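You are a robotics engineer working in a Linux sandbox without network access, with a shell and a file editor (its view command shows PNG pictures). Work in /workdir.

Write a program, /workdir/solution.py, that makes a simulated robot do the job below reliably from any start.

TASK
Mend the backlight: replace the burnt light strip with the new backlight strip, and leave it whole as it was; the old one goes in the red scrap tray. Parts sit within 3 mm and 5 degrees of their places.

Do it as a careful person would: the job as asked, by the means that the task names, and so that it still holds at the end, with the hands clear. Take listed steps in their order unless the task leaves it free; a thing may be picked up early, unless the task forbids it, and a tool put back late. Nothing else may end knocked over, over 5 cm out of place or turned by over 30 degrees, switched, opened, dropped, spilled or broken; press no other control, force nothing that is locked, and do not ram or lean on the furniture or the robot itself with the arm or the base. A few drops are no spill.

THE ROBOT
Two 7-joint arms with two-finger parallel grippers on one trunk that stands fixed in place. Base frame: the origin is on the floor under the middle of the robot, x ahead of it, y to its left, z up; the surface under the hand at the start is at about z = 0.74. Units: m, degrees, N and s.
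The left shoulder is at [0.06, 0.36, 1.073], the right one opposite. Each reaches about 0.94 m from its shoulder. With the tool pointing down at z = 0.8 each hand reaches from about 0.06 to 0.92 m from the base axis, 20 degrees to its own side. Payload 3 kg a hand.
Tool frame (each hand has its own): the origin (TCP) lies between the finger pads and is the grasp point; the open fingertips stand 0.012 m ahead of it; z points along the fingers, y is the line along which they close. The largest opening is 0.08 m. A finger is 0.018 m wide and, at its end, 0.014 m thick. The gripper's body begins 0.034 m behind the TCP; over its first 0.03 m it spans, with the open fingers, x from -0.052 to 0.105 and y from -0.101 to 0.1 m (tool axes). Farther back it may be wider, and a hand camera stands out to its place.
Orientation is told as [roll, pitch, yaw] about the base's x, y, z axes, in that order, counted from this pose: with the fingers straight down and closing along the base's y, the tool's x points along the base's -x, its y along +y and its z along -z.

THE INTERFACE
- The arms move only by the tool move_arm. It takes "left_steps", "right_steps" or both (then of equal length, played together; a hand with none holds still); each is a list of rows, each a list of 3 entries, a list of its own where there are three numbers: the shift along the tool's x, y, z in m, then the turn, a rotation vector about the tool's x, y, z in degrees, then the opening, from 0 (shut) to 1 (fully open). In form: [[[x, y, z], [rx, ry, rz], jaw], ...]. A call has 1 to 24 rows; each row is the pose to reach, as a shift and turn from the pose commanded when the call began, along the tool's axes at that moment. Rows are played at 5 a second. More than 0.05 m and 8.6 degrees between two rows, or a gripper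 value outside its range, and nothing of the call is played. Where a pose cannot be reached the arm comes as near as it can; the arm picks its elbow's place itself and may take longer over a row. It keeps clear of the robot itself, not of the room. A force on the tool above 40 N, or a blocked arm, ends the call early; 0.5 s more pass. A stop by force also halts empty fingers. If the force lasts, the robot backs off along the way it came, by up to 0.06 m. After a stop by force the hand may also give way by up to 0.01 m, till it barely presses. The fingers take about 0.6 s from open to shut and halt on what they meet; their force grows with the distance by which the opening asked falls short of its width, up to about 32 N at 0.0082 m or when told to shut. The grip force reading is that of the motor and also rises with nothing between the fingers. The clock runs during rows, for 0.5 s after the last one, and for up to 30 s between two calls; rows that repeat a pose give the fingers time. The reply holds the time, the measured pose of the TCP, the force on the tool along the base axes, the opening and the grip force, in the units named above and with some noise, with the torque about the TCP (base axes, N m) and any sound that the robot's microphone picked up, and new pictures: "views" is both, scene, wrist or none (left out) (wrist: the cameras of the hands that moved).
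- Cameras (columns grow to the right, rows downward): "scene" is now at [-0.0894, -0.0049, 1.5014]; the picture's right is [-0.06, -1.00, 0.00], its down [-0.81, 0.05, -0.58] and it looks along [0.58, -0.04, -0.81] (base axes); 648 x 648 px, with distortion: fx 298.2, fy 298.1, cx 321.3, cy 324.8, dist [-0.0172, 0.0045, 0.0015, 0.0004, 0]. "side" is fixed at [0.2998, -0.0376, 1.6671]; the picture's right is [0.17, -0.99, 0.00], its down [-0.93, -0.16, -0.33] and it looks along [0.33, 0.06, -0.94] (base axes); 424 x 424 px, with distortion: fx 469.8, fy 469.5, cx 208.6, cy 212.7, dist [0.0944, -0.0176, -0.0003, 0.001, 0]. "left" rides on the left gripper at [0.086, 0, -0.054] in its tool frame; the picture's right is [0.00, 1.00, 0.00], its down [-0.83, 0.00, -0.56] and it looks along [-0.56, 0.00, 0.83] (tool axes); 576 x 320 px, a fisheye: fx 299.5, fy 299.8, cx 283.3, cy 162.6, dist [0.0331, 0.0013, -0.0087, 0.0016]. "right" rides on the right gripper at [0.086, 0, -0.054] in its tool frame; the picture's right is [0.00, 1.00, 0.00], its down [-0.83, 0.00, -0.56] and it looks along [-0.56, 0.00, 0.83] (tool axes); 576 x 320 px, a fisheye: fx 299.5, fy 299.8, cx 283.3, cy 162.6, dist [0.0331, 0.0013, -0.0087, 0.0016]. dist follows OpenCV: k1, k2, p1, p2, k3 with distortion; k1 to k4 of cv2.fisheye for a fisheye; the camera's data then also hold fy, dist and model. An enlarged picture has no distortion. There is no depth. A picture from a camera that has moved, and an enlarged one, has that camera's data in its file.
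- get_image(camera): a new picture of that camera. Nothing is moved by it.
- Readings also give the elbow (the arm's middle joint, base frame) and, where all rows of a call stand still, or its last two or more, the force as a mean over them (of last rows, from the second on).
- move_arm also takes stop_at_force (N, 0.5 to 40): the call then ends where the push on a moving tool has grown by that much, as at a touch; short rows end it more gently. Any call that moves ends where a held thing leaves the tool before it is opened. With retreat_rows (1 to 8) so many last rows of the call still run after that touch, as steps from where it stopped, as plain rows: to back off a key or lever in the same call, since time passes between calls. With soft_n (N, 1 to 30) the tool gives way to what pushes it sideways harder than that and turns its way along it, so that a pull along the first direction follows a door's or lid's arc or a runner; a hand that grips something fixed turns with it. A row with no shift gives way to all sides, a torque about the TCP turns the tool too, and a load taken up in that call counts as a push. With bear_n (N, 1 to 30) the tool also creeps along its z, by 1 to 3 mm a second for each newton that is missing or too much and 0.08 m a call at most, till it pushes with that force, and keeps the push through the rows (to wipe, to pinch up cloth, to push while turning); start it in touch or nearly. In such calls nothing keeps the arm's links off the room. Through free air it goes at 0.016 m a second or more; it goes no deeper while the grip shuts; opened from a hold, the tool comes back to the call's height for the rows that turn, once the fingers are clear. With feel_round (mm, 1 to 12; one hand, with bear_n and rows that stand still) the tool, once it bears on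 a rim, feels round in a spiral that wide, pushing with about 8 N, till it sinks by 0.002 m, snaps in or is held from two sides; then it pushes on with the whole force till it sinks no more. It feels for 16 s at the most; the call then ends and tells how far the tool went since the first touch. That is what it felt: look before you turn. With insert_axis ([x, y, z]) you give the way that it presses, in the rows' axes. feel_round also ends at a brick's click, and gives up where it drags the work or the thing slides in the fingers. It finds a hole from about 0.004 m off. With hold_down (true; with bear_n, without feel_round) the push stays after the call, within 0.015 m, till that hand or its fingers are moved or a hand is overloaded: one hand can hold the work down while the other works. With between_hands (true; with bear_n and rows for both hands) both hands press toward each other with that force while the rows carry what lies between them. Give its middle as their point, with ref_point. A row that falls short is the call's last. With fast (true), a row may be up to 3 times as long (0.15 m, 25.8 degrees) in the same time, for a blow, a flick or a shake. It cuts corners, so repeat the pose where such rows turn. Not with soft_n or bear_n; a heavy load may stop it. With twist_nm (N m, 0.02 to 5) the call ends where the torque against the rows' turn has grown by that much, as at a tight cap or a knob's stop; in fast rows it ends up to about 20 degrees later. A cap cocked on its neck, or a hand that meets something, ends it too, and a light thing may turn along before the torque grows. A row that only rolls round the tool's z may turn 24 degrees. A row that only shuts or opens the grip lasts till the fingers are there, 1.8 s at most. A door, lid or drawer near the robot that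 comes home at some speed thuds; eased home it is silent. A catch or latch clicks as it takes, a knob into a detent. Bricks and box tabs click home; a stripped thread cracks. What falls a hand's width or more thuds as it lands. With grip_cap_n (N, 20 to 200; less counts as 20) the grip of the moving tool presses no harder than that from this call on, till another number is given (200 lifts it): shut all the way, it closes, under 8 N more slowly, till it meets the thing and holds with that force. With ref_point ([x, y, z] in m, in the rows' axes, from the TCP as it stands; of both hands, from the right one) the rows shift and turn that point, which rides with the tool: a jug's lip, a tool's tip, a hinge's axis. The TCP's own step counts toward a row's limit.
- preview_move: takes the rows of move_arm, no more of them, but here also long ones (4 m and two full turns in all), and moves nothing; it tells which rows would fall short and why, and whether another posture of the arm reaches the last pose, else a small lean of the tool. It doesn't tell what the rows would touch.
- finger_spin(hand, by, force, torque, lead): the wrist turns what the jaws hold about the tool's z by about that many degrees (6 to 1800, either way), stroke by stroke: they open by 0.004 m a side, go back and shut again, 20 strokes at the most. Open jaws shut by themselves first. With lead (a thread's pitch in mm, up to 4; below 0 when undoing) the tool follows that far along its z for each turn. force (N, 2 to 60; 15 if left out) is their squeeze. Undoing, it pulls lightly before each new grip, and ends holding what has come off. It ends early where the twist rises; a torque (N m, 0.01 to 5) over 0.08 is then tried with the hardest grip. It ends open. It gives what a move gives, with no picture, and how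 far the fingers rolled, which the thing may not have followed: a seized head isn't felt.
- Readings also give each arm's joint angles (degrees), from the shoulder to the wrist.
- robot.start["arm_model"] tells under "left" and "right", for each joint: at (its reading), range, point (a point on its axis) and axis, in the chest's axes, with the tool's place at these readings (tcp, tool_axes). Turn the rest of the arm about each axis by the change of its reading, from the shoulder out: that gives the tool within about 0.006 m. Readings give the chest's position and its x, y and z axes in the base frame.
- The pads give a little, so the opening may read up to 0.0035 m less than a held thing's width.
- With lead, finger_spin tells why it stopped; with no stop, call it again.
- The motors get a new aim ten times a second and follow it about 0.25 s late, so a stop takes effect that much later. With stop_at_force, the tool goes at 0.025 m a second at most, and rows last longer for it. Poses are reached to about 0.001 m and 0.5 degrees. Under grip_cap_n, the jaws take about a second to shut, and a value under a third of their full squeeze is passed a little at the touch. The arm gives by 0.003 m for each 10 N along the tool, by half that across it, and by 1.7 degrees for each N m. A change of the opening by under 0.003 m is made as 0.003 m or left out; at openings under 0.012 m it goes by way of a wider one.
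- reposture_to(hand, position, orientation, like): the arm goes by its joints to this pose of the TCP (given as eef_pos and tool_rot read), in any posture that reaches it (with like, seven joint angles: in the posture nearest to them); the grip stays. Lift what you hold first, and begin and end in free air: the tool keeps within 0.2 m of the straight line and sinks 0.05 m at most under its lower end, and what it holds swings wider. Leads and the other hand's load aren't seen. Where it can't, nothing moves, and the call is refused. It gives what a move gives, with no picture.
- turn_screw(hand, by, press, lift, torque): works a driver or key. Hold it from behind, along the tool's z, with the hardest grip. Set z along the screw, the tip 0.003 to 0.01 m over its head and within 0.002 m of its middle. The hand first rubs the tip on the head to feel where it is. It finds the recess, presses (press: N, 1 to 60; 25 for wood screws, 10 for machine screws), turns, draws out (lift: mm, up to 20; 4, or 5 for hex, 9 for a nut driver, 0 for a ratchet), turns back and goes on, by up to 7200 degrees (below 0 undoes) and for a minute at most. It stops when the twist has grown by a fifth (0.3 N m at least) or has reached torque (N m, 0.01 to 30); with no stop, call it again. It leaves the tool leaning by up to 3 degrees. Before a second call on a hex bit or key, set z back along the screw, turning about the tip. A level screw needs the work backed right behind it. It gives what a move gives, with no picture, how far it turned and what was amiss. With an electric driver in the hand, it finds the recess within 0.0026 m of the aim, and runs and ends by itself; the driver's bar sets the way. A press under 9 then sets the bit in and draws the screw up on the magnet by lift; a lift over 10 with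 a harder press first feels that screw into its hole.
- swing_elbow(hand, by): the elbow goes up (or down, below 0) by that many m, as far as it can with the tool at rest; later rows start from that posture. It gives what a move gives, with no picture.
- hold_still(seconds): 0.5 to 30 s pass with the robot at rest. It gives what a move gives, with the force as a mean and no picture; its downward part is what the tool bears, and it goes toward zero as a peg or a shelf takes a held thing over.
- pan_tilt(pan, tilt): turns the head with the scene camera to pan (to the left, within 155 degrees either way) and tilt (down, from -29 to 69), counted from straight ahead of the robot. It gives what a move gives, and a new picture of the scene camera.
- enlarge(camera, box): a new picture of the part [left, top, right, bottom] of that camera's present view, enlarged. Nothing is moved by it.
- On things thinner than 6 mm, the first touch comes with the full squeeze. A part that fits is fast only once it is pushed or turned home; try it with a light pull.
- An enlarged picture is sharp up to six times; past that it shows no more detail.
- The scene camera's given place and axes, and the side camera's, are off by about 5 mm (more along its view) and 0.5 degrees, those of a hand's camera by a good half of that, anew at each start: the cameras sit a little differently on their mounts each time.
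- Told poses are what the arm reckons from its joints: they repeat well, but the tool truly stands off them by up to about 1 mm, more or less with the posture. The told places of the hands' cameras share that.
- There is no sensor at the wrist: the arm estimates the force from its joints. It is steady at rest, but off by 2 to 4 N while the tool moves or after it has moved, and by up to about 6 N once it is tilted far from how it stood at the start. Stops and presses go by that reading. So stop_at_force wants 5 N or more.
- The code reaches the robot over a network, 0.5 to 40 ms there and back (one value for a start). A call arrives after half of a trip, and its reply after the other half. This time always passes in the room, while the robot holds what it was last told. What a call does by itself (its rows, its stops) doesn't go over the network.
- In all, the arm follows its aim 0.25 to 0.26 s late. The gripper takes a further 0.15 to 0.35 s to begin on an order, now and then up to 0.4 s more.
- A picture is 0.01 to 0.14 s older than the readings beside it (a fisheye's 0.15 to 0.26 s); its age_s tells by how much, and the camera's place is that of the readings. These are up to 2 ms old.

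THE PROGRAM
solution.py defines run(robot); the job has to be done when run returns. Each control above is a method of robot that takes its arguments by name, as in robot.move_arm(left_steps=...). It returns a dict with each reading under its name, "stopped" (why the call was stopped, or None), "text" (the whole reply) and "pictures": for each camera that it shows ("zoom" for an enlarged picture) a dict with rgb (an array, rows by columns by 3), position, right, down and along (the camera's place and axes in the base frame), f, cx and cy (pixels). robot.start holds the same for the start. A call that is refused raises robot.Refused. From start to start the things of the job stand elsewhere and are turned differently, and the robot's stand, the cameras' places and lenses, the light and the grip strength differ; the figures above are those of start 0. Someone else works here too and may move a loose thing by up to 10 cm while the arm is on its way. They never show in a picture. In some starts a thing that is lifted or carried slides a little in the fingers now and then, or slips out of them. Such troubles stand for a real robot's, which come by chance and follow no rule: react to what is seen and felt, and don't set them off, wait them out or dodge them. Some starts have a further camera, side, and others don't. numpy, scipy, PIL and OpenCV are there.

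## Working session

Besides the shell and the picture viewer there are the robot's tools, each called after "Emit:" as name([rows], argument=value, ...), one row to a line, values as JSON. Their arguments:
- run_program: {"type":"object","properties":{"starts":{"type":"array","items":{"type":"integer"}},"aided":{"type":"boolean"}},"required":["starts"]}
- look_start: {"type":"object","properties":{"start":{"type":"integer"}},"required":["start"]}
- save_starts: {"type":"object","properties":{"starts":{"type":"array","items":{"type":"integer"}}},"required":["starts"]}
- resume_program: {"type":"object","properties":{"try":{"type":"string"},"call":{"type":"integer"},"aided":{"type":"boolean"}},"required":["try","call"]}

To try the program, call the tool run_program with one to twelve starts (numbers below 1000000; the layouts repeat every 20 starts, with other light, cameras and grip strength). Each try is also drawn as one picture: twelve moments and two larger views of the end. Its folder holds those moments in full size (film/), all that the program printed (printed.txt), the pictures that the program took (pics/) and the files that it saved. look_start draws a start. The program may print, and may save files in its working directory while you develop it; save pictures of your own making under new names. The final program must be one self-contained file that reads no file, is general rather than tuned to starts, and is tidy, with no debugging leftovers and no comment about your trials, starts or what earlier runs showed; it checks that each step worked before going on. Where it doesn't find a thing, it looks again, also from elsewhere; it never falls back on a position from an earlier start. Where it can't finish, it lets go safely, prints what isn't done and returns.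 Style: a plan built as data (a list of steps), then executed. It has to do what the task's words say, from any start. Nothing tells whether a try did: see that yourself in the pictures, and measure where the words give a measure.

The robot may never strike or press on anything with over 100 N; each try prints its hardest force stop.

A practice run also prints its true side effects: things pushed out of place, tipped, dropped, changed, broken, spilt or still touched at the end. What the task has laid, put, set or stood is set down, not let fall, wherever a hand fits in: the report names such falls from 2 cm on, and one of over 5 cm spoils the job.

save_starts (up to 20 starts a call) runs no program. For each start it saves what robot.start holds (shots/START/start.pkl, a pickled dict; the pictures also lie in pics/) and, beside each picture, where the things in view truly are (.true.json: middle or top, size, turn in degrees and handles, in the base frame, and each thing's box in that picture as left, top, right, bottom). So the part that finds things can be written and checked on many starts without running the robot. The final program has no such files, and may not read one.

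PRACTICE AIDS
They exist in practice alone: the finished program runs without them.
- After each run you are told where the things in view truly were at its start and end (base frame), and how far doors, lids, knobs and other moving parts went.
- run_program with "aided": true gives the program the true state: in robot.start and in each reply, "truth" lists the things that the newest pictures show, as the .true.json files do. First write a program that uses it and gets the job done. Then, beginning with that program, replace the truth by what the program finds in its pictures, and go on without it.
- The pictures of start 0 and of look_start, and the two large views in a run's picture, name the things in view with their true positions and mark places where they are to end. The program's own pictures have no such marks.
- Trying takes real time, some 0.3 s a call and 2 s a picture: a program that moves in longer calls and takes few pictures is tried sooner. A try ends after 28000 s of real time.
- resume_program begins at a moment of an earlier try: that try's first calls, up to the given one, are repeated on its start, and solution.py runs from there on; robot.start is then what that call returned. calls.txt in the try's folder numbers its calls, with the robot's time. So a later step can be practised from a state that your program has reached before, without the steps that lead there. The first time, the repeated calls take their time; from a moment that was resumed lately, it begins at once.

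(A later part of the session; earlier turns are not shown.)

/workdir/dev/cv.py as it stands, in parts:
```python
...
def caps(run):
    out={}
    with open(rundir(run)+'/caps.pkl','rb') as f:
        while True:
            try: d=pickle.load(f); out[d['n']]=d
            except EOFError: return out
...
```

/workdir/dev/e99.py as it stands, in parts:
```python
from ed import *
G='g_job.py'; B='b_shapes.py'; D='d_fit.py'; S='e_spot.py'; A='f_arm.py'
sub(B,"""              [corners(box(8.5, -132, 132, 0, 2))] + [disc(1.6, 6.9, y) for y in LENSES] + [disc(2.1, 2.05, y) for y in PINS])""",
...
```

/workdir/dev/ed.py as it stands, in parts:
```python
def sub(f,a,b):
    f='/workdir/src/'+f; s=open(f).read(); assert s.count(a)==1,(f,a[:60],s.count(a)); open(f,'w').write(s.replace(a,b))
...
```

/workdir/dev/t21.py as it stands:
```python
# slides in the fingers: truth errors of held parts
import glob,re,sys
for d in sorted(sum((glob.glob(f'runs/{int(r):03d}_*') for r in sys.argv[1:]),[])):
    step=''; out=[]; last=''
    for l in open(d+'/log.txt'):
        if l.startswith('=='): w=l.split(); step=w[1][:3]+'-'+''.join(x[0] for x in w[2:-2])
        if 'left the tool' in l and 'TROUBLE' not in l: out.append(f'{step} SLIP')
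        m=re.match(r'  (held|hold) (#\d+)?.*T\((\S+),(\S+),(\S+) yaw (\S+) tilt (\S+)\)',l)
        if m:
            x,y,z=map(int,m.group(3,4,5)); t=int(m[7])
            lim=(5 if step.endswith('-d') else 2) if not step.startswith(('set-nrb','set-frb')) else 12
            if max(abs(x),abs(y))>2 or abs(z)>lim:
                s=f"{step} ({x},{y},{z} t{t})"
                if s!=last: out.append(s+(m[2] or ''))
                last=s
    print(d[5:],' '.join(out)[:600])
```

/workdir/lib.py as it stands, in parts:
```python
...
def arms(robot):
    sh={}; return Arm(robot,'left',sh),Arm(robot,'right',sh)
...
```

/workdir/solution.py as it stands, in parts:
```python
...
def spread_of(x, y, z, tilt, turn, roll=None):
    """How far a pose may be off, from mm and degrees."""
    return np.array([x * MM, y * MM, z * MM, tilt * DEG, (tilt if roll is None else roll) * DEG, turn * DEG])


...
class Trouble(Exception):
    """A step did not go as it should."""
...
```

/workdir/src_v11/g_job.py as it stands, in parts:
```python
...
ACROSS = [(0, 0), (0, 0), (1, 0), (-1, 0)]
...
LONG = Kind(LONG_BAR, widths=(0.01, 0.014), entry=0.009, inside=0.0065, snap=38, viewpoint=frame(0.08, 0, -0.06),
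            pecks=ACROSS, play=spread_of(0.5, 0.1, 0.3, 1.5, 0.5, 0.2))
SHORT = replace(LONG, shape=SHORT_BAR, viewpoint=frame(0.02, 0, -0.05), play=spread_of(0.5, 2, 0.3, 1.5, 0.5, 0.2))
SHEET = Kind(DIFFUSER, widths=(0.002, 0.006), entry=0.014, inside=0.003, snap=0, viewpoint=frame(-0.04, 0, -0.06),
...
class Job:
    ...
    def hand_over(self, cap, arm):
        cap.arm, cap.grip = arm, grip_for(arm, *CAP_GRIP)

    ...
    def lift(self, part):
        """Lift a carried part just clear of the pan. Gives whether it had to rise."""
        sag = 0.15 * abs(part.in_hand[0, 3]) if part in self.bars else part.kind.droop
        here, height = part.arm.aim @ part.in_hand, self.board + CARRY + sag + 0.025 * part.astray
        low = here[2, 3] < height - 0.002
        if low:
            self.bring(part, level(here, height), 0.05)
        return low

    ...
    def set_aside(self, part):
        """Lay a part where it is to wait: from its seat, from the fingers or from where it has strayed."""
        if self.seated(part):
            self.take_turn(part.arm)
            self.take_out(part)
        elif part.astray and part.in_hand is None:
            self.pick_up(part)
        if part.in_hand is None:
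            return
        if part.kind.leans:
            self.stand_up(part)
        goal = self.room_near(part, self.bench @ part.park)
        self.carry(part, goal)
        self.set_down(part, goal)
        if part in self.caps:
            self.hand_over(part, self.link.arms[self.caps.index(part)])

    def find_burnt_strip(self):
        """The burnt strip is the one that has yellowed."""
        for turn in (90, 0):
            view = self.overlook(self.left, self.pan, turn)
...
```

```bash
cd /workdir && python dev/t21.py 23 25 29 33 40 2>&1 | cut -c1-330; echo; grep -h -A14 "== set_aside far" runs/040_start4[1-3]/log.txt | grep hold; sed -n 225,245p runs/044_start68/calls.txt | cut -c1-220
```

```text
023_start1 set-rrb SLIP
023_start12 put-frb (0,2,-3 t1)#473 put-nrb (2,1,-5 t1)#528
023_start14 put-rsp (0,-3,0 t0)#385 put-rsp (-1,-3,1 t0)#398 put-rsp (-1,-3,0 t0)#403 put-rsp (-1,-3,0 t1)#416 put-lsp (-1,3,1 t1)#453 put-lsp (0,3,1 t1)#456 put-lsp (0,3,0 t2)#483 put-lsp (0,3,1 t2)#486 put-nrb (0,0,-4 t1)#572 put-lrb (1,-1,-5 t1)#602
023_start3 set-lrb (3,0,-1 t0)#107 put-ns (1,1,-3 t1)#353 put-lsp (0,4,0 t0)#411 put-lsp (1,4,1 t0)#416 put-lsp (1,4,0 t0)#424 put-lsp (1,4,1 t1)#427 put-lsp (1,4,0 t1)#433 put-lsp (0,4,1 t1)#436 put-lsp (0,5,1 t1)#460 put-lsp (0,4,0 t1)#466 put-lsp (0,3,0 t2)#469 put-lrb (0,1,-3 t1)#683 put-lrb (1,0,-3 t1)#732 put-lrb (0,1,-3 t
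023_start7 set-lrb (3,0,0 t0)#118 set-d (1,-5,0 t1)#235 set-d (0,-5,-1 t1)#238 set-lsp (0,4,-1 t0)#279 set-lsp (1,4,-1 t0)#284 put-rsp (1,-3,0 t1)#407 put-rsp (1,-3,1 t2)#412 put-lsp (1,3,1 t0)#463 put-lsp (1,4,2 t0)#466 put-lsp (1,4,1 t1)#480 put-lsp (0,3,1 t1)#491 put-lsp (1,3,1 t1)#494 put-lsp (1,4,2 t1)#505 put-lsp (0,4,1 t1
023_start9 put-rsp (0,-3,0 t0)#379 put-rsp (0,-3,0 t1)#392 put-frb (0,1,-3 t1)#492
025_start0 set-lrb (0,0,-3 t2)#126 put-lrb (0,-1,-3 t1)#546
025_start10 put-nrb (0,3,0 t0)#511 put-nrb (0,3,-1 t0)#514
025_start11 set-rrb (1,1,-3 t0)#85 set-d SLIP set-d (-1,9,-18 t4) set-d (0,10,-18 t3)
025_start13 set-lrb (0,1,-3 t1)#127 put-frb (-1,-1,-3 t1)#510
025_start15 put-frb (0,1,-4 t1)#472 put-frb (0,1,-3 t1)#481 put-nrb (1,-1,-4 t1)#513 put-rrb (1,-1,-3 t1)#571
025_start16 set-rrb (1,0,-3 t2)#89 put-frb (0,0,-3 t1)#489 put-nrb (1,0,-4 t1)#516
025_start2 set-lrb (0,0,-3 t1)#123 put-frb (0,-1,-3 t1)#476
025_start4 set-rrb (0,0,-3 t2)#79 put-frb (0,1,-4 t1)#460
025_start5 put-frb (0,-1,-3 t1)#479 put-nrb (0,0,-3 t1)#531
025_start8 set-lrb SLIP set-lrb (-1,-1,-5 t1)#150 set-lrb (-1,0,-6 t2)#153
029_start1 put-nrb (0,2,-3 t1)#511
029_start17 put-frb (1,3,0 t0)#494 put-frb (1,3,-2 t1)#497 put-frb (1,3,-3 t1)#525 put-frb (1,3,-1 t1)#530 put-frb (0,3,0 t0)#556 put-frb (0,3,-1 t1)#559 put-frb (0,3,-2 t1)#564
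029_start21 set-rrb (0,1,-3 t1)#93 put-frb (1,3,0 t0)#478 put-nrb (0,3,0 t0)#508
029_start22 set-lrb (0,0,-3 t2)#118
029_start23 put-frb (0,-3,-1 t1)#553 put-frb (1,-3,-1 t1)#576 put-nrb (1,2,-3 t1)#607 put-lrb (1,0,-3 t2)#754
029_start24 set-rrb (0,1,-3 t1)#91 set-frb (1,0,-16 t4)#222 scr-bs (0,0,-3 t1)#352 put-frb (0,-1,-3 t1)#489 put-rrb (1,-1,-3 t2)#620
029_start25 set-rrb (0,0,-3 t2)#93 put-frb (1,-1,-3 t1)#474 put-nrb (1,-1,-3 t1)#503
029_start26 set-lrb (0,0,-3 t1)#117 put-frb (0,3,0 t0)#457 put-frb (1,3,-1 t1)#460
029_start27 set-d (0,-1,-15 t3)#228 put-rsp SLIP put-rsp (0,2,-4 t90)#410 put-rsp (1,2,-4 t90)#413 put-rsp (1,2,-3 t90)#433 put-rsp (0,2,-4 t90)#442 put-rsp (0,2,-3 t90)#454 put-rsp (0,1,-3 t90)#460 put-rsp (1,2,-3 t90)#463 put-rsp (0,2,-3 t90)#469 put-rsp (0,1,-3 t90)#483 put-rsp (0,2,-3 t90)#503 put-rsp (0,1,-3 t90)#521 put-rs
029_start28 
029_start29 set-lrb (-1,0,-3 t2)#127
029_start30 
033_start31 put-frb (0,3,-3 t1)#478 put-nrb (0,2,-3 t1)#522 put-nrb (0,1,-3 t1)#545
033_start32 set-lrb (0,0,-3 t1)#139 put-nrb (0,3,-1 t0)#548 put-nrb (0,2,-7 t2)#589
033_start33 put-frb (1,0,-3 t1)#490
033_start34 set-lrb (0,0,-3 t2)#127 set-nrb SLIP put-nrb (0,-1,-3 t1)#542 put-lrb (0,0,-3 t1)#573 put-rrb (0,-1,-3 t1)#606
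033_start35 put-frb (0,3,-1 t0)#464 put-frb (1,3,-4 t1)#467 put-frb (0,3,-2 t4)#486 put-frb (1,3,-2 t6)#490 put-frb (1,4,-4 t22)#495 put-frb (2,3,-2 t25)#501 put-frb (2,3,-2 t27)#507 put-frb (2,3,-2 t30)#513
033_start36 set-rrb (-1,-1,-3 t2)#96 put-d (0,-3,-5 t1)#487 put-d (0,-3,-6 t1)#490 put-frb (0,-2,-4 t1)#518 put-nrb (0,-1,-3 t1)#551 put-nrb (0,-2,-3 t1)#560 put-rrb (0,-1,-3 t1)#630
033_start37 put-frb (0,0,-4 t1)#497 put-nrb (0,0,-4 t1)#527
033_start38 set-lrb (-1,-1,-3 t2)#137 put-nrb (0,0,-3 t1)#530
033_start39 set-rrb (0,0,-3 t1)#94 scr-bs (0,-1,-6 t2)#357 put-frb (-1,0,-3 t1)#538 put-nrb (-1,0,-3 t1)#569 put-lrb (0,-1,-3 t1)#599 put-rrb (0,1,-3 t1)#634
033_start40 set-lrb (0,1,-3 t1)#131 put-frb (0,3,-2 t1)#554 put-frb (1,3,-4 t20)#582
040_start41 set-rrb (-1,0,-3 t1)#88 put-frb (-1,1,-3 t1)#515
040_start42 set-lrb (-1,1,-3 t2)#126 put-rrb SLIP
040_start43 
040_start44 put-frb (0,0,-3 t1)#482
040_start45 put-lrb (1,0,-3 t1)#562
040_start46 set-rrb (0,0,-3 t1)#80 put-frb (1,-1,-4 t1)#483 put-nrb (0,1,-3 t1)#513 put-rrb (1,-1,-3 t1)#578
040_start47 set-rrb (0,0,-3 t1)#95 put-frb (0,-1,-3 t1)#497 put-nrb (0,-1,-3 t1)#527 put-lrb (1,0,-3 t1)#560
040_start48 put-frb (1,0,-3 t1)#467 put-nrb (1,-1,-4 t1)#511 put-nrb (1,0,-3 t1)#534
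040_start49 set-frb SLIP
040_start50 set-lrb (0,0,-3 t1)#120 put-nrb (0,-1,-4 t1)#520

  hold #209 f66 [0.2 64.9 0.1 | -0.03 0.01 -0.04] T(-0,1,-1 yaw 0 tilt 0) w=11.6 
  hold #212 f68 [0.2 64.9 0.1 | -0.49 0.01 -0.01] T(-0,0,-1 yaw 0 tilt 1) w=11.6 
  hold #228 f69 [0.0 -0.4 -0.4 | 0.00 0.00 0.00] T(-1,0,-4 yaw -0 tilt 1) w=3.6 
  hold #231 f69 [0.0 -0.4 -0.4 | 0.00 0.00 0.00] T(-1,1,-4 yaw 0 tilt 1) w=3.6 
  hold #208 f66 [0.1 64.9 0.4 | -0.08 0.00 -0.20] T(-1,-1,-1 yaw 0 tilt 0) w=11.7 
  hold #211 f68 [0.1 64.9 0.3 | -0.36 0.00 -0.18] T(-1,-1,-0 yaw 0 tilt 0) w=11.7 
  hold #227 f69 [0.0 -0.3 0.4 | 0.00 0.00 0.00] T(-1,-0,-4 yaw 0 tilt 1) w=3.4 
  hold #230 f69 [0.0 -0.3 0.4 | 0.00 0.00 0.00] T(-1,-0,-4 yaw -0 tilt 1) w=3.6 
  hold #226 f66 [-0.1 65.3 0.2 | -0.30 -0.01 -0.42] T(0,1,-1 yaw 0 tilt 0) w=11.5 
  hold #229 f68 [-0.1 65.3 0.2 | -0.41 -0.01 -0.40] T(-0,0,-2 yaw 0 tilt 1) w=11.5 
  hold #245 f69 [0.0 -0.0 0.2 | 0.00 0.00 0.00] T(-0,-1,-4 yaw -0 tilt 1) w=3.6 
  hold #248 f69 [0.0 -0.0 0.2 | 0.00 0.00 0.00] T(-0,-1,-5 yaw 0 tilt 1) w=3.6 
225 367.3 s move_arm
226 368.4 s hold_still
227 368.4 s get_image
228 371.9 s move_arm
229 373.0 s hold_still
230 373.0 s get_image
231 375.0 s move_arm
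232 376.1 s hold_still
233 376.1 s get_image
234 378.9 s hold_still
235 379.8 s move_arm
236 382.8 s move_arm
237 384.8 s reposture_to
238 387.0 s move_arm
239 388.1 s hold_still
240 388.1 s get_image
241 390.1 s move_arm
242 391.2 s hold_still
243 391.2 s get_image
244 394.5 s move_arm
245 395.6 s hold_still
```

```bash
cd /workdir && sed -n 1,200p src/b_shapes.py; cat src/d_fit.py
```

```text
# ---------------------------------------------------------------- shapes
# Each shape has its origin under its middle and its length along y. Sizes are given in mm.

def box(half_x, y0, y1, z0, z1, x=0):
    """The low and the high corner of a box."""
    return np.array([(x - half_x, y0, z0), (x + half_x, y1, z1)]) * MM


def corners(block):
    return np.array(list(itertools.product(*block.T)))


def circle(radius, z, y=0, count=16):
    angles = np.linspace(0, 2 * np.pi, count, endpoint=False)
    return np.c_[radius * np.cos(angles), y + radius * np.sin(angles), np.full(count, z)] * MM


def walls(half_x, half_y, thick, top, notch=0):
    """Four walls, less a notch to either side of the long ones' middle."""
    return ([box(thick / 2, *span, 0, top, side * (half_x - thick / 2))
             for side in (-1, 1) for span in ((-half_y, -notch), (notch, half_y))]
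            + [box(half_x, y, y + thick, 0, top) for y in (-half_y, half_y - thick)])


def ring(half_x, half_y, z, notch=0):
    """The sides of a rectangle, anticlockwise, less a notch to either side of each one's middle."""
    sides = []
    for quarter, (across, along) in enumerate([(half_x, half_y), (half_y, half_x)] * 2):
        for a, b in ((-along, -notch), (notch, along)):
            sides.append(apply(frame(yaw=90 * quarter), np.array([(across, a, z), (across, b, z)]) * MM))
    return sides


@dataclass
class Shape:
    """boxes hide what is behind them. patch tells how the shape shows from afar: its colours, and the half width,
    half length and height of a rectangle that has them. hulls are convex pieces that show by their outline;
    rims are edges that are brighter on their left than on their right; voids are lines with no such edge.
    A side seen at a slope under gloss mirrors what is round it, and so counts as background."""
    boxes: list
    patch: tuple = None
    hulls: list = field(default_factory=list)
    rims: list = field(default_factory=list)
    voids: list = field(default_factory=list)
    gloss: float = 0.0

    @property
    def feet(self):
        """Points, 2.5 mm apart at most, that cover the ground under the shape."""
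        xs, ys = (np.linspace(-half, half, int(half / 1.25) + 2) for half in self.patch[1:3])
        return np.stack(np.meshgrid(xs, ys, 0), -1).reshape(-1, 3) * MM

    def outline(self, eye):
        segments = []
        for hull in map(ConvexHull, self.hulls):
            facing = hull.equations @ [*eye, 1] > self.gloss * eye[2]
            for face, corner in np.argwhere(facing[:, None] & ~facing[hull.neighbors]):
                segments.append(hull.points[np.delete(hull.simplices[face], corner)])
        return segments

    def hides(self, eye, points):
        """Which of the points the shape hides from the eye; all in the shape's own axes."""
        rays, hidden = np.where(np.abs(points - eye) < 1e-9, 1e-9, points - eye).T, np.zeros(len(points), bool)
        for low, high in self.boxes:
            a, b = (low + 0.05 * MM - eye)[:, None] / rays, (high - 0.05 * MM - eye)[:, None] / rays
            enter, leave = np.minimum(a, b).max(0), np.maximum(a, b).min(0)
            hidden |= (enter < leave) & (enter < 1) & (leave > 0)
        return hidden


def relief(points, things, floor):
    """The height of the top of what stands at each point: one of things, a list of (shape, pose), or the floor."""
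    heights = np.full(len(points), floor)
    for shape, pose in things:
        local, boxes = apply(inv(pose), points)[:, None, :2], np.array(shape.boxes)
        over = ((local >= boxes[:, 0, :2]) & (local <= boxes[:, 1, :2])).all(2)
        heights = np.maximum(heights, np.max(over * (boxes[:, 1, 2] + pose[2, 3]), 1))
    return heights


def settle(shape, pose, things, floor):
    """The pose in which a shape comes to rest on things or on the floor; it may slope the ways in which it is long."""
    ground = relief(apply(level(pose), shape.feet), things, floor)
    limits = [(-0.36, 0.36) if half > 20 else (0, 0) for half in shape.patch[1:3]] + [(0, None)]
    across, along, height = linprog([0, 0, 1], -(shape.feet + (0, 0, 1)), -ground, bounds=limits).x
    return level(pose, height) @ frame(pitch=-np.arctan(across) / DEG, roll=np.arctan(along) / DEG)


def bar_shape(length):
    block = box(5.9, -length / 2, length / 2, 0, 11.9)
    return Shape([block], (['black', 'slate'], 6, length / 2, 9), [corners(block)], gloss=0.3)


def disc(radius, z, y):
    return np.vstack([circle(radius * 1.04, z, y, 8), [(0, y * MM, (z + 0.01) * MM)]])


LENSES = (-104, -52, 0, 52, 104)        # along a strip
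PINS = (78, -26)
ROWS = (-55, 0, 55)                     # across the pan

PAN = Shape([box(95, -155, 155, 0, 4)] + walls(95, 155, 8, 27) + walls(95, 155, 3, 41, 20)
            + [box(7, -132, 132, 0, 9, x) for x in ROWS],
            (['white'], 84, 144, 33), rims=ring(95, 155, 41, 26), voids=ring(98.7, 158.7, 41, 26))
OPEN_PAN = replace(PAN, patch=(['white', 'grey'], 96, 156, 38))
LEDGE = Shape([box(95, -155, 155, 0, 27)])          # what bears the diffuser
DIFFUSER = Shape([box(91.5, -151.5, 151.5, 0, 2)] + walls(91.5, 151.5, 4, 14), (['white', 'grey'], 91.5, 151.5, 8),
                 rims=ring(91.5, 151.5, 14) + ring(87.4, 147.4, 2.1))
SEATED_DIFFUSER = replace(DIFFUSER, rims=ring(91.5, 151.5, 14))
TRAY = Shape([box(42.5, -152.5, 152.5, 0, 4)] + walls(42.5, 152.5, 2, 22), (['red'], 43, 153, 13),
             [corners(box(42, -152, 152, 4, 22))])
LONG_BAR, SHORT_BAR = bar_shape(280), bar_shape(160)
CAP = Shape([box(4, -4, 4, 0, 10)], (['blue', 'navy'], 5.5, 5.5, 8),
            [np.vstack([circle(6.4, 0), circle(6.4, 10), circle(0.9, 15.6)])])
STRIP = Shape([box(8.5, -132, 132, 0, 2), box(7, 118, 130, 0, 10)] + [box(6, y - 6, y + 6, 0, 6.5) for y in LENSES],
              (['white', 'tan'], 8.5, 132, 3),
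              [corners(box(8.5, -132, 132, 0, 2))]
              + [disc(1.6, 6.9, y) for y in LENSES] + [disc(2.1, 2.05, y) for y in PINS])
BURNT_STRIP = replace(STRIP, patch=(['cream', 'tan', 'brown'], 8.5, 132, 3))
RESTS = Shape([box(15, y - 4, y + 4, -10, 0) for y in (-94, 0, 94)], (['tan'], 15, 98, 0))      # under the new strip

# The board, and the dark mat that sticks out from under its near edge; both have the origin of the pan on top of them.
WORKTOP = Shape([box(170, -480, 420, -8, 0, -30)], (['board'], 170, 450, 0))
MAT = Shape([box(2, -230, 170, -8, -7.7, -206)], (['black'], 2, 200, 0))


# ---------------------------------------------------------------- fitting shapes to pictures

class Edges:
    """The edges of a group of shapes that a view shows, as points in the group's own axes.

    group and blockers are lists of (shape, pose): in the group's axes, and in the base frame."""

    def __init__(self, view, group, pose, blockers, voids=False):
        self.view = view
        rows = []
        for shape, place in group:
            eye = apply(inv(pose @ place), view.eye)
            for segments, signed in ((shape.outline(eye), 0), (shape.rims, 1), (shape.voids * voids, -1)):
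                for start, end in (apply(place, segment) for segment in segments):
                    count = int(np.ceil(norm(end - start) / (6 * MM)))
                    step = (end - start) / count
                    rows += [[*(start + (k + 0.5) * step), *step, signed] for k in range(count)]
        rows = np.array(rows)
        seen = view.sees(apply(pose, rows[:, :3]), blockers + [(shape, pose @ place) for shape, place in group])
        self.points, steps = rows[seen, :3], rows[seen, 3:6]
        self.signed, self.void = rows[seen, 6:] != 0, rows[seen, 6:] < 0
        self.crosswise = np.abs(steps[:, 1]) < 0.7 * norm(steps, axis=1)
        spread = np.linspace(-0.45, 0.45, 9)[:, None]
        self.runs = view.project(apply(pose, self.points[:, None] + steps[:, None] * spread))
        along = self.runs[:, -1] - self.runs[:, 0]
        self.normals = along[:, ::-1] * [1, -1] / (norm(along, axis=1, keepdims=True) + 1e-9)
        self.places = np.sum(self.runs[:, 4] * self.normals, 1)
        self.weights = np.zeros(len(self.points))

    def contrast(self, reach):
        """The picture's contrast across each edge point, from -reach to reach in half pixels."""
        offsets = np.arange(-reach - 0.5, reach + 0.6, 0.5)
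        if not len(self.points):
            return np.zeros((0, len(offsets) - 2))
        pixels = self.runs[:, :, None] + offsets[:, None] * self.normals[:, None, None]
        colours = sample(self.view.rgb, pixels.reshape(-1, len(offsets), 2)).reshape(*pixels.shape[:3], 3).mean(1)
        change = colours[:, 2:] - colours[:, :-2]
        wrong_way = self.signed & (change[..., 0] < 0)
        gain = np.maximum(1, 120 / (35 + colours[:, 1:-1].mean(2)))
        return norm(change, axis=2) * gain * ~wrong_way * self.view.shows(pixels[:, 4, 1:-1], 1)

    def match(self, reach):
        """Tie each point to the clearest edge of the picture near it, and weigh it by that edge's contrast."""
        contrast = self.contrast(reach + 0.5)
        left, mid, right = contrast[:, :-2], contrast[:, 1:-1], contrast[:, 2:]
        offsets = np.arange(-reach, reach + 0.1, 0.5)
        merit = np.where((mid > left) & (mid >= right), mid, 0) * np.exp(-(offsets / reach) ** 2)
        best = np.arange(len(mid)), merit.argmax(1)
        bend = np.minimum(left[best] - 2 * mid[best] + right[best], -1e-6)
        found = merit[best] > 0
        self.places = self.places + found * (offsets[best[1]] + 0.25 * (left[best] - right[best]) / bend)
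        self.weights = found * np.clip((mid[best] - 5) / 30, 0, 1) ** 0.5
        return self

    def misses(self, pose):
        """By how many pixels the points miss their places if the group has this pose."""
        return np.sum(self.view.project(apply(pose, self.points)) * self.normals, 1) - self.places

    def rates(self, pose):
        """How the misses change as the pose shifts and turns, one row for each of the six ways."""
        return np.array([self.misses(pose @ nudge(step)) - self.misses(pose) for step in np.eye(6) * 1e-5]) / 1e-5

    def hits(self, pose):
        """Which of the points lie on a clear edge."""
        return (self.weights > 0.4) & (np.abs(self.misses(pose)) < 1)

    def best_near(self, pose, spread):
        """The pose within twice the spread that lays most points on contrast."""
        reach = 30
        contrast = self.contrast(reach)
        merit = np.pad(np.where(self.void, -0.7, 1) * contrast / (contrast + 60), ((0, 0), (1, 1)))
        middle = frame(*self.points.mean(0)) if len(merit) else np.eye(4)

        def moved(step):
            return pose @ middle @ nudge(step) @ inv(middle)

        rates = np.array([self.misses(moved(step)) / 1e-4 for step in np.eye(6) * 1e-4])
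        grain = spread_of(0.4, 0.4, 1, 0.7, 0.3) * max(1, (self.view.eye[2] - pose[2, 3]) / 0.2)
        counts = np.minimum(2 * spread / grain, 16).astype(int)
        axes = [np.linspace(-2 * s, 2 * s, 2 * n + 1) if n else [0] for s, n in zip(spread, counts)]
        steps = np.stack(np.meshgrid(*axes), -1).reshape(-1, 6)
        rows = np.arange(len(merit))
        scores = [merit[rows, np.clip(np.rint(2 * (part @ rates + reach) + 1), 0, 4 * reach + 2).astype(int)].sum(1)
                  for part in np.array_split(steps, 1 + len(steps) // 3000)]
        return moved(steps[np.argmax(np.concatenate(scores) - 0.1 * np.sum((steps / spread) ** 2, 1))])


def spread_of(x, y, z, tilt, turn, roll=None):
    """How far a pose may be off, from mm and degrees."""
    return np.array([x * MM, y * MM, z * MM, tilt * DEG, (tilt if roll is None else roll) * DEG, turn * DEG])


def fit(view, group, guess, spread, blockers):
    """The pose near the guess at which the group's edges lie on the picture's, and the share that do."""
    pose = Edges(view, group, guess, blockers, voids=True).best_near(guess, spread)
    for reach in (3, 2, 1.5):
        edges = Edges(view, group, pose, blockers).match(reach)
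        rates = edges.rates(pose)
        for _ in range(6):
            misses = edges.misses(pose)
            weighted = rates * edges.weights ** 2 / (0.6 ** 2 + misses ** 2)
            pose = pose @ nudge(np.linalg.solve(weighted @ rates.T + np.diag(spread ** -2.0),
                                                gap(pose, guess) / spread ** 2 - weighted @ misses))
    return pose, edges.hits(pose).sum() / max(len(edges.points), 6)


def ends_show(view, shape, pose, blockers):
    """Whether a fitted shape ends where it should: its sides fit just as well when it has slid along them."""
    edges = Edges(view, [(shape, np.eye(4))], pose, blockers).match(1.5)
    return 2 * edges.hits(pose)[edges.crosswise].sum() >= edges.crosswise.sum()


def best_of(fits):
    return max(fits, key=lambda result: result[1])


def calibrate(views, group, guess):
    """The true pose of a hand's camera in the axes of its supposed one, and the group's pose, from several views.

    Also gives the share of the edges that fit in the worst view."""
    spread = np.r_[spread_of(3, 3, 3, 0.3, 0.3), spread_of(20, 20, 0.1, 0.05, 5)]
    guesses = [guess @ frame(*shift) for shift in itertools.product((-0.006, 0.006), repeat=3)]
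    poses, supports = zip(*[best_of(fit(view, group, near, spread_of(4, 4, 4, 0.3, 1.5), []) for near in guesses)
                            for view in views])
    edges = [Edges(view, group, pose, []).match(2) for view, pose in zip(views, poses)]

    def costs(x):
        fix, pose = nudge(x[:6] * spread[:6]), guess @ nudge(x[6:] * spread[6:])
        seen_as = [view.pose @ inv(view.pose @ fix) @ pose for view in views]
        misfits = [0.3 * e.weights * (e.misses(a) - e.misses(b)) for e, a, b in zip(edges, seen_as, poses)]
        return np.concatenate(misfits + [x])

    x = least_squares(costs, np.zeros(12)).x * spread
    return nudge(x[:6]), guess @ nudge(x[6:]), min(supports)
```

```bash
cd /workdir && grep -A16 "== set_aside far" runs/029_start24/log.txt; echo; for d in runs/0{23,25,26,27,29,31,32,33,34,38,39,40}_*; do awk -v d=$d '/^== /{s=$2" "$3} (s=="set_aside far"||s=="set_aside near") && /^  (hold|held) /{print d,s,$0}' $d/log.txt; done | grep -v "tilt [01])" | cut -c6-170 | head -40
```

```text
== set_aside far rim bar #184 t=272.4
  pan r #188 f25 [-0.1 -1.0 0.0 | 0.01 0.00 0.02] s=0.93/120 T(1,-1,-0 yaw 0 tilt 0)
  #212 t=305.9 heard: pop
  PULL far rim bar max 12 last [(12, 10, 0.7), (12, 10, 1.3)] n 6
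  hold #219 f26 [-0.1 64.9 -0.4 | -0.23 -0.00 -0.18] T(1,-0,-0 yaw 0 tilt 0) w=11.6 
  hold #222 f28 [-0.1 64.8 -0.3 | -2.05 0.00 -0.15] T(1,0,-16 yaw 0 tilt 4) w=11.6 
  #225 t=322.6 stopped in row 7 (right hand): the force on the tool passed its limit at 40 N (the readings are from after the stop); the commanded pose is now the measured one
  let go z=3.3
== set_aside diffuser #227 t=324.8
  pan r #231 f30 [0.4 -0.8 -0.0 | -0.01 -0.00 -0.13] s=0.88/90 T(1,-1,-0 yaw 0 tilt 0)
  hold #238 f29 [0.0 0.4 -0.8 | 0.00 0.00 0.00] T(0,-0,-3 yaw 0 tilt 1) w=3.6 
  hold #241 f29 [0.0 0.4 -0.8 | 0.00 0.00 0.00] T(-0,-1,-4 yaw 0 tilt 1) w=3.6 
  let go z=0.6
== find_burnt_strip  #246 t=351.3
    yellow 0.05
    yellow 0.20
    yellow 0.06

025_start13 set_aside far   held #211 f21 [-0.2 -0.0 0.0 | -1.30 -0.01 0.11] s=0.88/24 T(0,-0,-11 yaw -0 tilt 3) w=11.6
026_start16 set_aside far   held #263 f27 [-0.0 0.0 0.1 | -0.08 -0.00 0.02] s=0.96/24 T(-0,-0,-4 yaw 0 tilt 2) w=11.6
026_start18 set_aside near   held #245 f29 [0.0 -0.0 0.1 | 0.12 -0.00 -0.05] s=0.96/26 T(0,-0,-4 yaw 0 tilt 2) w=11.6
026_start8 set_aside near   held #246 f29 [0.2 0.0 -0.2 | 1.12 0.01 0.07] s=0.69/26 T(1,-30,-9 yaw 0 tilt 2) w=11.7
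026_start8 set_aside near   held #249 f30 [-0.0 -0.0 -0.2 | -0.13 -0.00 -0.03] s=0.69/26 T(-0,-29,-12 yaw -0 tilt 3) w=11.7
027_start8 set_aside far   held #263 f29 [-0.0 -0.0 0.0 | -1.36 -0.00 -0.09] s=0.96/24 T(0,-0,-10 yaw -0 tilt 3) w=11.7
029_start24 set_aside far   hold #222 f28 [-0.1 64.8 -0.3 | -2.05 0.00 -0.15] T(1,0,-16 yaw 0 tilt 4) w=11.6 
034_start2 set_aside far   hold #291 f46 [-0.5 30.2 -1.1 | -0.02 -0.01 0.26] T(1,1,0 yaw 0 tilt 179) w=11.5 ASKEW
034_start2 set_aside far   hold #294 f48 [-0.5 30.2 -1.2 | -0.04 -0.01 0.24] T(0,1,0 yaw 0 tilt 179) w=11.5 ASKEW
034_start3 set_aside far   hold #392 f94 [0.8 0.6 -1.5 | 0.48 0.02 -0.05] T(-2,1,0 yaw 0 tilt 180) w=11.6 ASKEW
034_start3 set_aside far   hold #395 f96 [0.8 0.6 -1.6 | 0.61 0.03 -0.10] T(-1,0,-0 yaw 0 tilt 179) w=11.6 ASKEW
039_start15 set_aside far   hold #235 f73 [-0.0 -0.3 0.2 | -1.62 -0.00 0.14] T(-0,-0,-5 yaw 0 tilt 2) w=11.8 ASKEW
```

```bash
cd /workdir && ls runs/044_start68/pics | tr '\n' ' ' | cut -c1-1500; echo; sed -n 205,240p runs/044_start68/calls.txt; cat runs/044_start68/pics/233_right.json | head -c 900
```

```text
000_left.json 000_left.png 000_right.json 000_right.png 000_scene.json 000_scene.png 000_side.json 000_side.png 003_scene.json 003_scene.png 010_right.json 010_right.png 019_right.json 019_right.png 023_right.json 023_right.png 027_right.json 027_right.png 031_right.json 031_right.png 037_left.json 037_left.png 046_left.json 046_left.png 050_left.json 050_left.png 053_left.json 053_left.png 057_left.json 057_left.png 060_left.json 060_left.png 066_right.json 066_right.png 099_right.json 099_right.png 103_right.json 103_right.png 115_left.json 115_left.png 151_left.json 151_left.png 154_left.json 154_left.png 167_right.json 167_right.png 190_right.json 190_right.png 194_right.json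 194_right.png 203_right.json 203_right.png 233_right.json 233_right.png 237_right.json 237_right.png 244_right.json 244_right.png 247_right.json 247_right.png 250_right.json 250_right.png 254_right.json 254_right.png 257_right.json 257_right.png 260_right.json 260_right.png 263_right.json 263_right.png 271_right.json 271_right.png 274_right.json 274_right.png 277_right.json 277_right.png 280_right.json 280_right.png 283_right.json 283_right.png 287_right.json 287_right.png 294_right.json 294_right.png 297_right.json 297_right.png 300_right.json 300_right.png 303_right.json 303_right.png 307_right.json 307_right.png 320_right.json 320_right.png 326_left.json 326_left.png 329_left.json 329_left.png 335_right.json 335_right.png 338_right.json 338_right.png 341_right.json 341_right.png 345_right.json 345

205 342.7 s get_image
206 346.4 s move_arm
207 347.5 s hold_still
208 347.6 s get_image
209 348.3 s move_arm
210 349.3 s move_arm
211 350.5 s move_arm
212 352.1 s move_arm
213 353.9 s move_arm
214 355.0 s hold_still
215 355.0 s get_image
216 356.8 s move_arm
217 358.0 s hold_still
218 358.0 s get_image
219 360.2 s move_arm
220 361.3 s hold_still
221 361.4 s get_image
222 364.3 s move_arm
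223 365.4 s hold_still
224 365.5 s get_image
225 367.3 s move_arm
226 368.4 s hold_still
227 368.4 s get_image
228 371.9 s move_arm
229 373.0 s hold_still
230 373.0 s get_image
231 375.0 s move_arm
232 376.1 s hold_still
233 376.1 s get_image
234 378.9 s hold_still
235 379.8 s move_arm
236 382.8 s move_arm
237 384.8 s reposture_to
238 387.0 s move_arm
239 388.1 s hold_still
240 388.1 s get_image
{"position": [0.6381, -0.2907, 0.8722], "right": [-1.0, 0.0037, -0.003], "down": [0.0014, 0.829, 0.5593], "along": [0.0045, 0.5593, -0.829], "f": 299.5, "cx": 283.3, "cy": 162.6, "fy": 299.8, "dist": [0.0331, 0.0013, -0.0087, 0.0016], "model": "fisheye", "age_s": 0.197}
```

```bash
cd /workdir && for d in runs/0{29,33,34,38,39,40,42}_*; do awk -v d=$d '/^== /{s=$2" "$3} s~/^set_aside/ && /let go z=/{split($3,a,"="); if (a[2]>4) print d,s,$0}' $d/log.txt; done | cut -c6-120 | head -30; cat dev/ed.py; cat lg.py
```

```text
029_start27 set_aside diffuser   let go z=5.0
034_start5 set_aside left   let go z=4.2
039_start11 set_aside diffuser   let go z=5.2
def sub(f,a,b):
    f='/workdir/src/'+f; s=open(f).read(); assert s.count(a)==1,(f,a[:60],s.count(a)); open(f,'w').write(s.replace(a,b))
def between(f,a,b,new):
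    """replace from the start of a up to (not including) b"""
    f='/workdir/src/'+f; s=open(f).read(); assert s.count(a)==1,(f,a,s.count(a)); i=s.index(a); j=s.index(b,i+1); open(f,'w').write(s[:i]+new+s[j:])
"""lg.py RUN [starts] : one short line per step"""
import sys,glob,re
run=int(sys.argv[1]); ds=[d for d in sorted(glob.glob(f'runs/{run:03d}_*')) if len(sys.argv)<3 or d.split('start')[1] in sys.argv[2:]]
for d in ds:
    print('#####',d); out=''
    for l in open(d+'/log.txt'):
        l=l.rstrip()
        if 'TROUBLE dropped' in l: continue
        l=re.sub(r'(right|left|near|far|burnt|new) (rim bar|support pin|strip) ?','',l) if not l.startswith('==') else l
        l=l.replace('GUESSES','G').replace(', ',',') if 'GUESSES' in l else l
        if l.startswith('  G '): out+=' <'+l.strip().split('),')[0]+')>'; continue
        if l.startswith('=='):
            w=l.split(); out+=' | '+{'set_aside':'-','put_in':'+'}.get(w[1],w[1][:5]+' ')+''.join(x[0] for x in w[2:-2])
        elif m:=re.search(r'PULL.*max (\d+) last.*\((-?\d+), (-?\d+), (-?[\d.]+)\), \(',l): pass
        elif m:=re.match(r'  touch \[(\S+) (\S+) (\S+)',l): out+=f' t{m[3]}'
        elif 'TROUBLE' in l or 'MOVED' in l or 'CRASH' in l or 'REFUSED' in l or 'ROW' in l or 'GUESSES' in l or 'DROP' in l or 'TRUE' in l or 'DRAG' in l or 'GAVE' in l or 'STAN' in l or 'GRIP' in l or 'TIP' in l or 'STOCK' in l or 'STOOD' in l or 'ROLL' in l or 'felt' in l and '#' not in l and float(l.split()[1])>2 and '+' in out: out+=' <'+re.sub(' +',' ',l.strip().replace('TROUBLE ','').replace('the ',''))[:70]+' '+''.join(re.findall(r'#\d+$',l)[:len(l)>80])+'>'
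        elif m:=re.search(r'(#\d+).*heard: (?!pop|snap)([^|]*)',l): out+=f' <{m[1]} {m[2][:40]}>'
        elif m:=re.search(r'(#\d+).*\((\w)\w+ hand\).*passed its',l): out+=f' <{m[1]} 40N{m[2]}>'
        elif m:=re.search(r'(#\d+).*(left the tool|out of reach)',l): out+=f' <{m[1]} {m[2]}>'
        elif l.startswith('END'): out+=' '+l[:10]
    out=re.sub(r'<STOCK >( <G [^>]*> <TRUE [^>]*>){3,}',lambda m:'<STOCK> '+m[1],out).replace('stopped in row','row').replace('; commanded pose is','').replace(' yaw ',' ').replace(', ',',')
    out=re.sub(r'<GRIP \[([^|]*)\|[^\]]* (\S+)\] low',lambda m:'<GR '+m[1].split()[0]+' '+m[2]+' low',out)
    print(out)
```

```bash
cd /workdir/dev && cat > e100.py <<'EOF'
from ed import *
sub('g_job.py',"""            pecks=ACROSS, play=spread_of(0.5, 0.1, 0.3, 1.5, 0.5, 0.2))
SHORT""","""            pecks=ACROSS, play=spread_of(0.5, 0.1, 0.3, 1.5, 0.5, 0.2), droop=0.01)
SHORT""")
sub('g_job.py','''        """Lift a carried part just clear of the pan. Gives whether it had to rise."""
        sag = 0.15 * abs(part.in_hand[0, 3]) if part in self.bars else part.kind.droop
''','''        """Lift a carried part clear of the pan, higher if it is held off its middle. Gives whether it had to rise."""
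        sag = part.kind.droop + 0.35 * abs(part.in_hand[0, 3])
''')
sub('g_job.py','''            self.hand_over(part, self.link.arms[self.caps.index(part)])

''','''            self.hand_over(part, self.link.arms[self.caps.index(part)])
        if part.astray:
            raise Trouble(f'the {part.name} has come down on something')

''')
EOF
python e100.py && cd .. && ./mkd.sh && awk 'length>120' src/*.py
```

```text
(no output)
```

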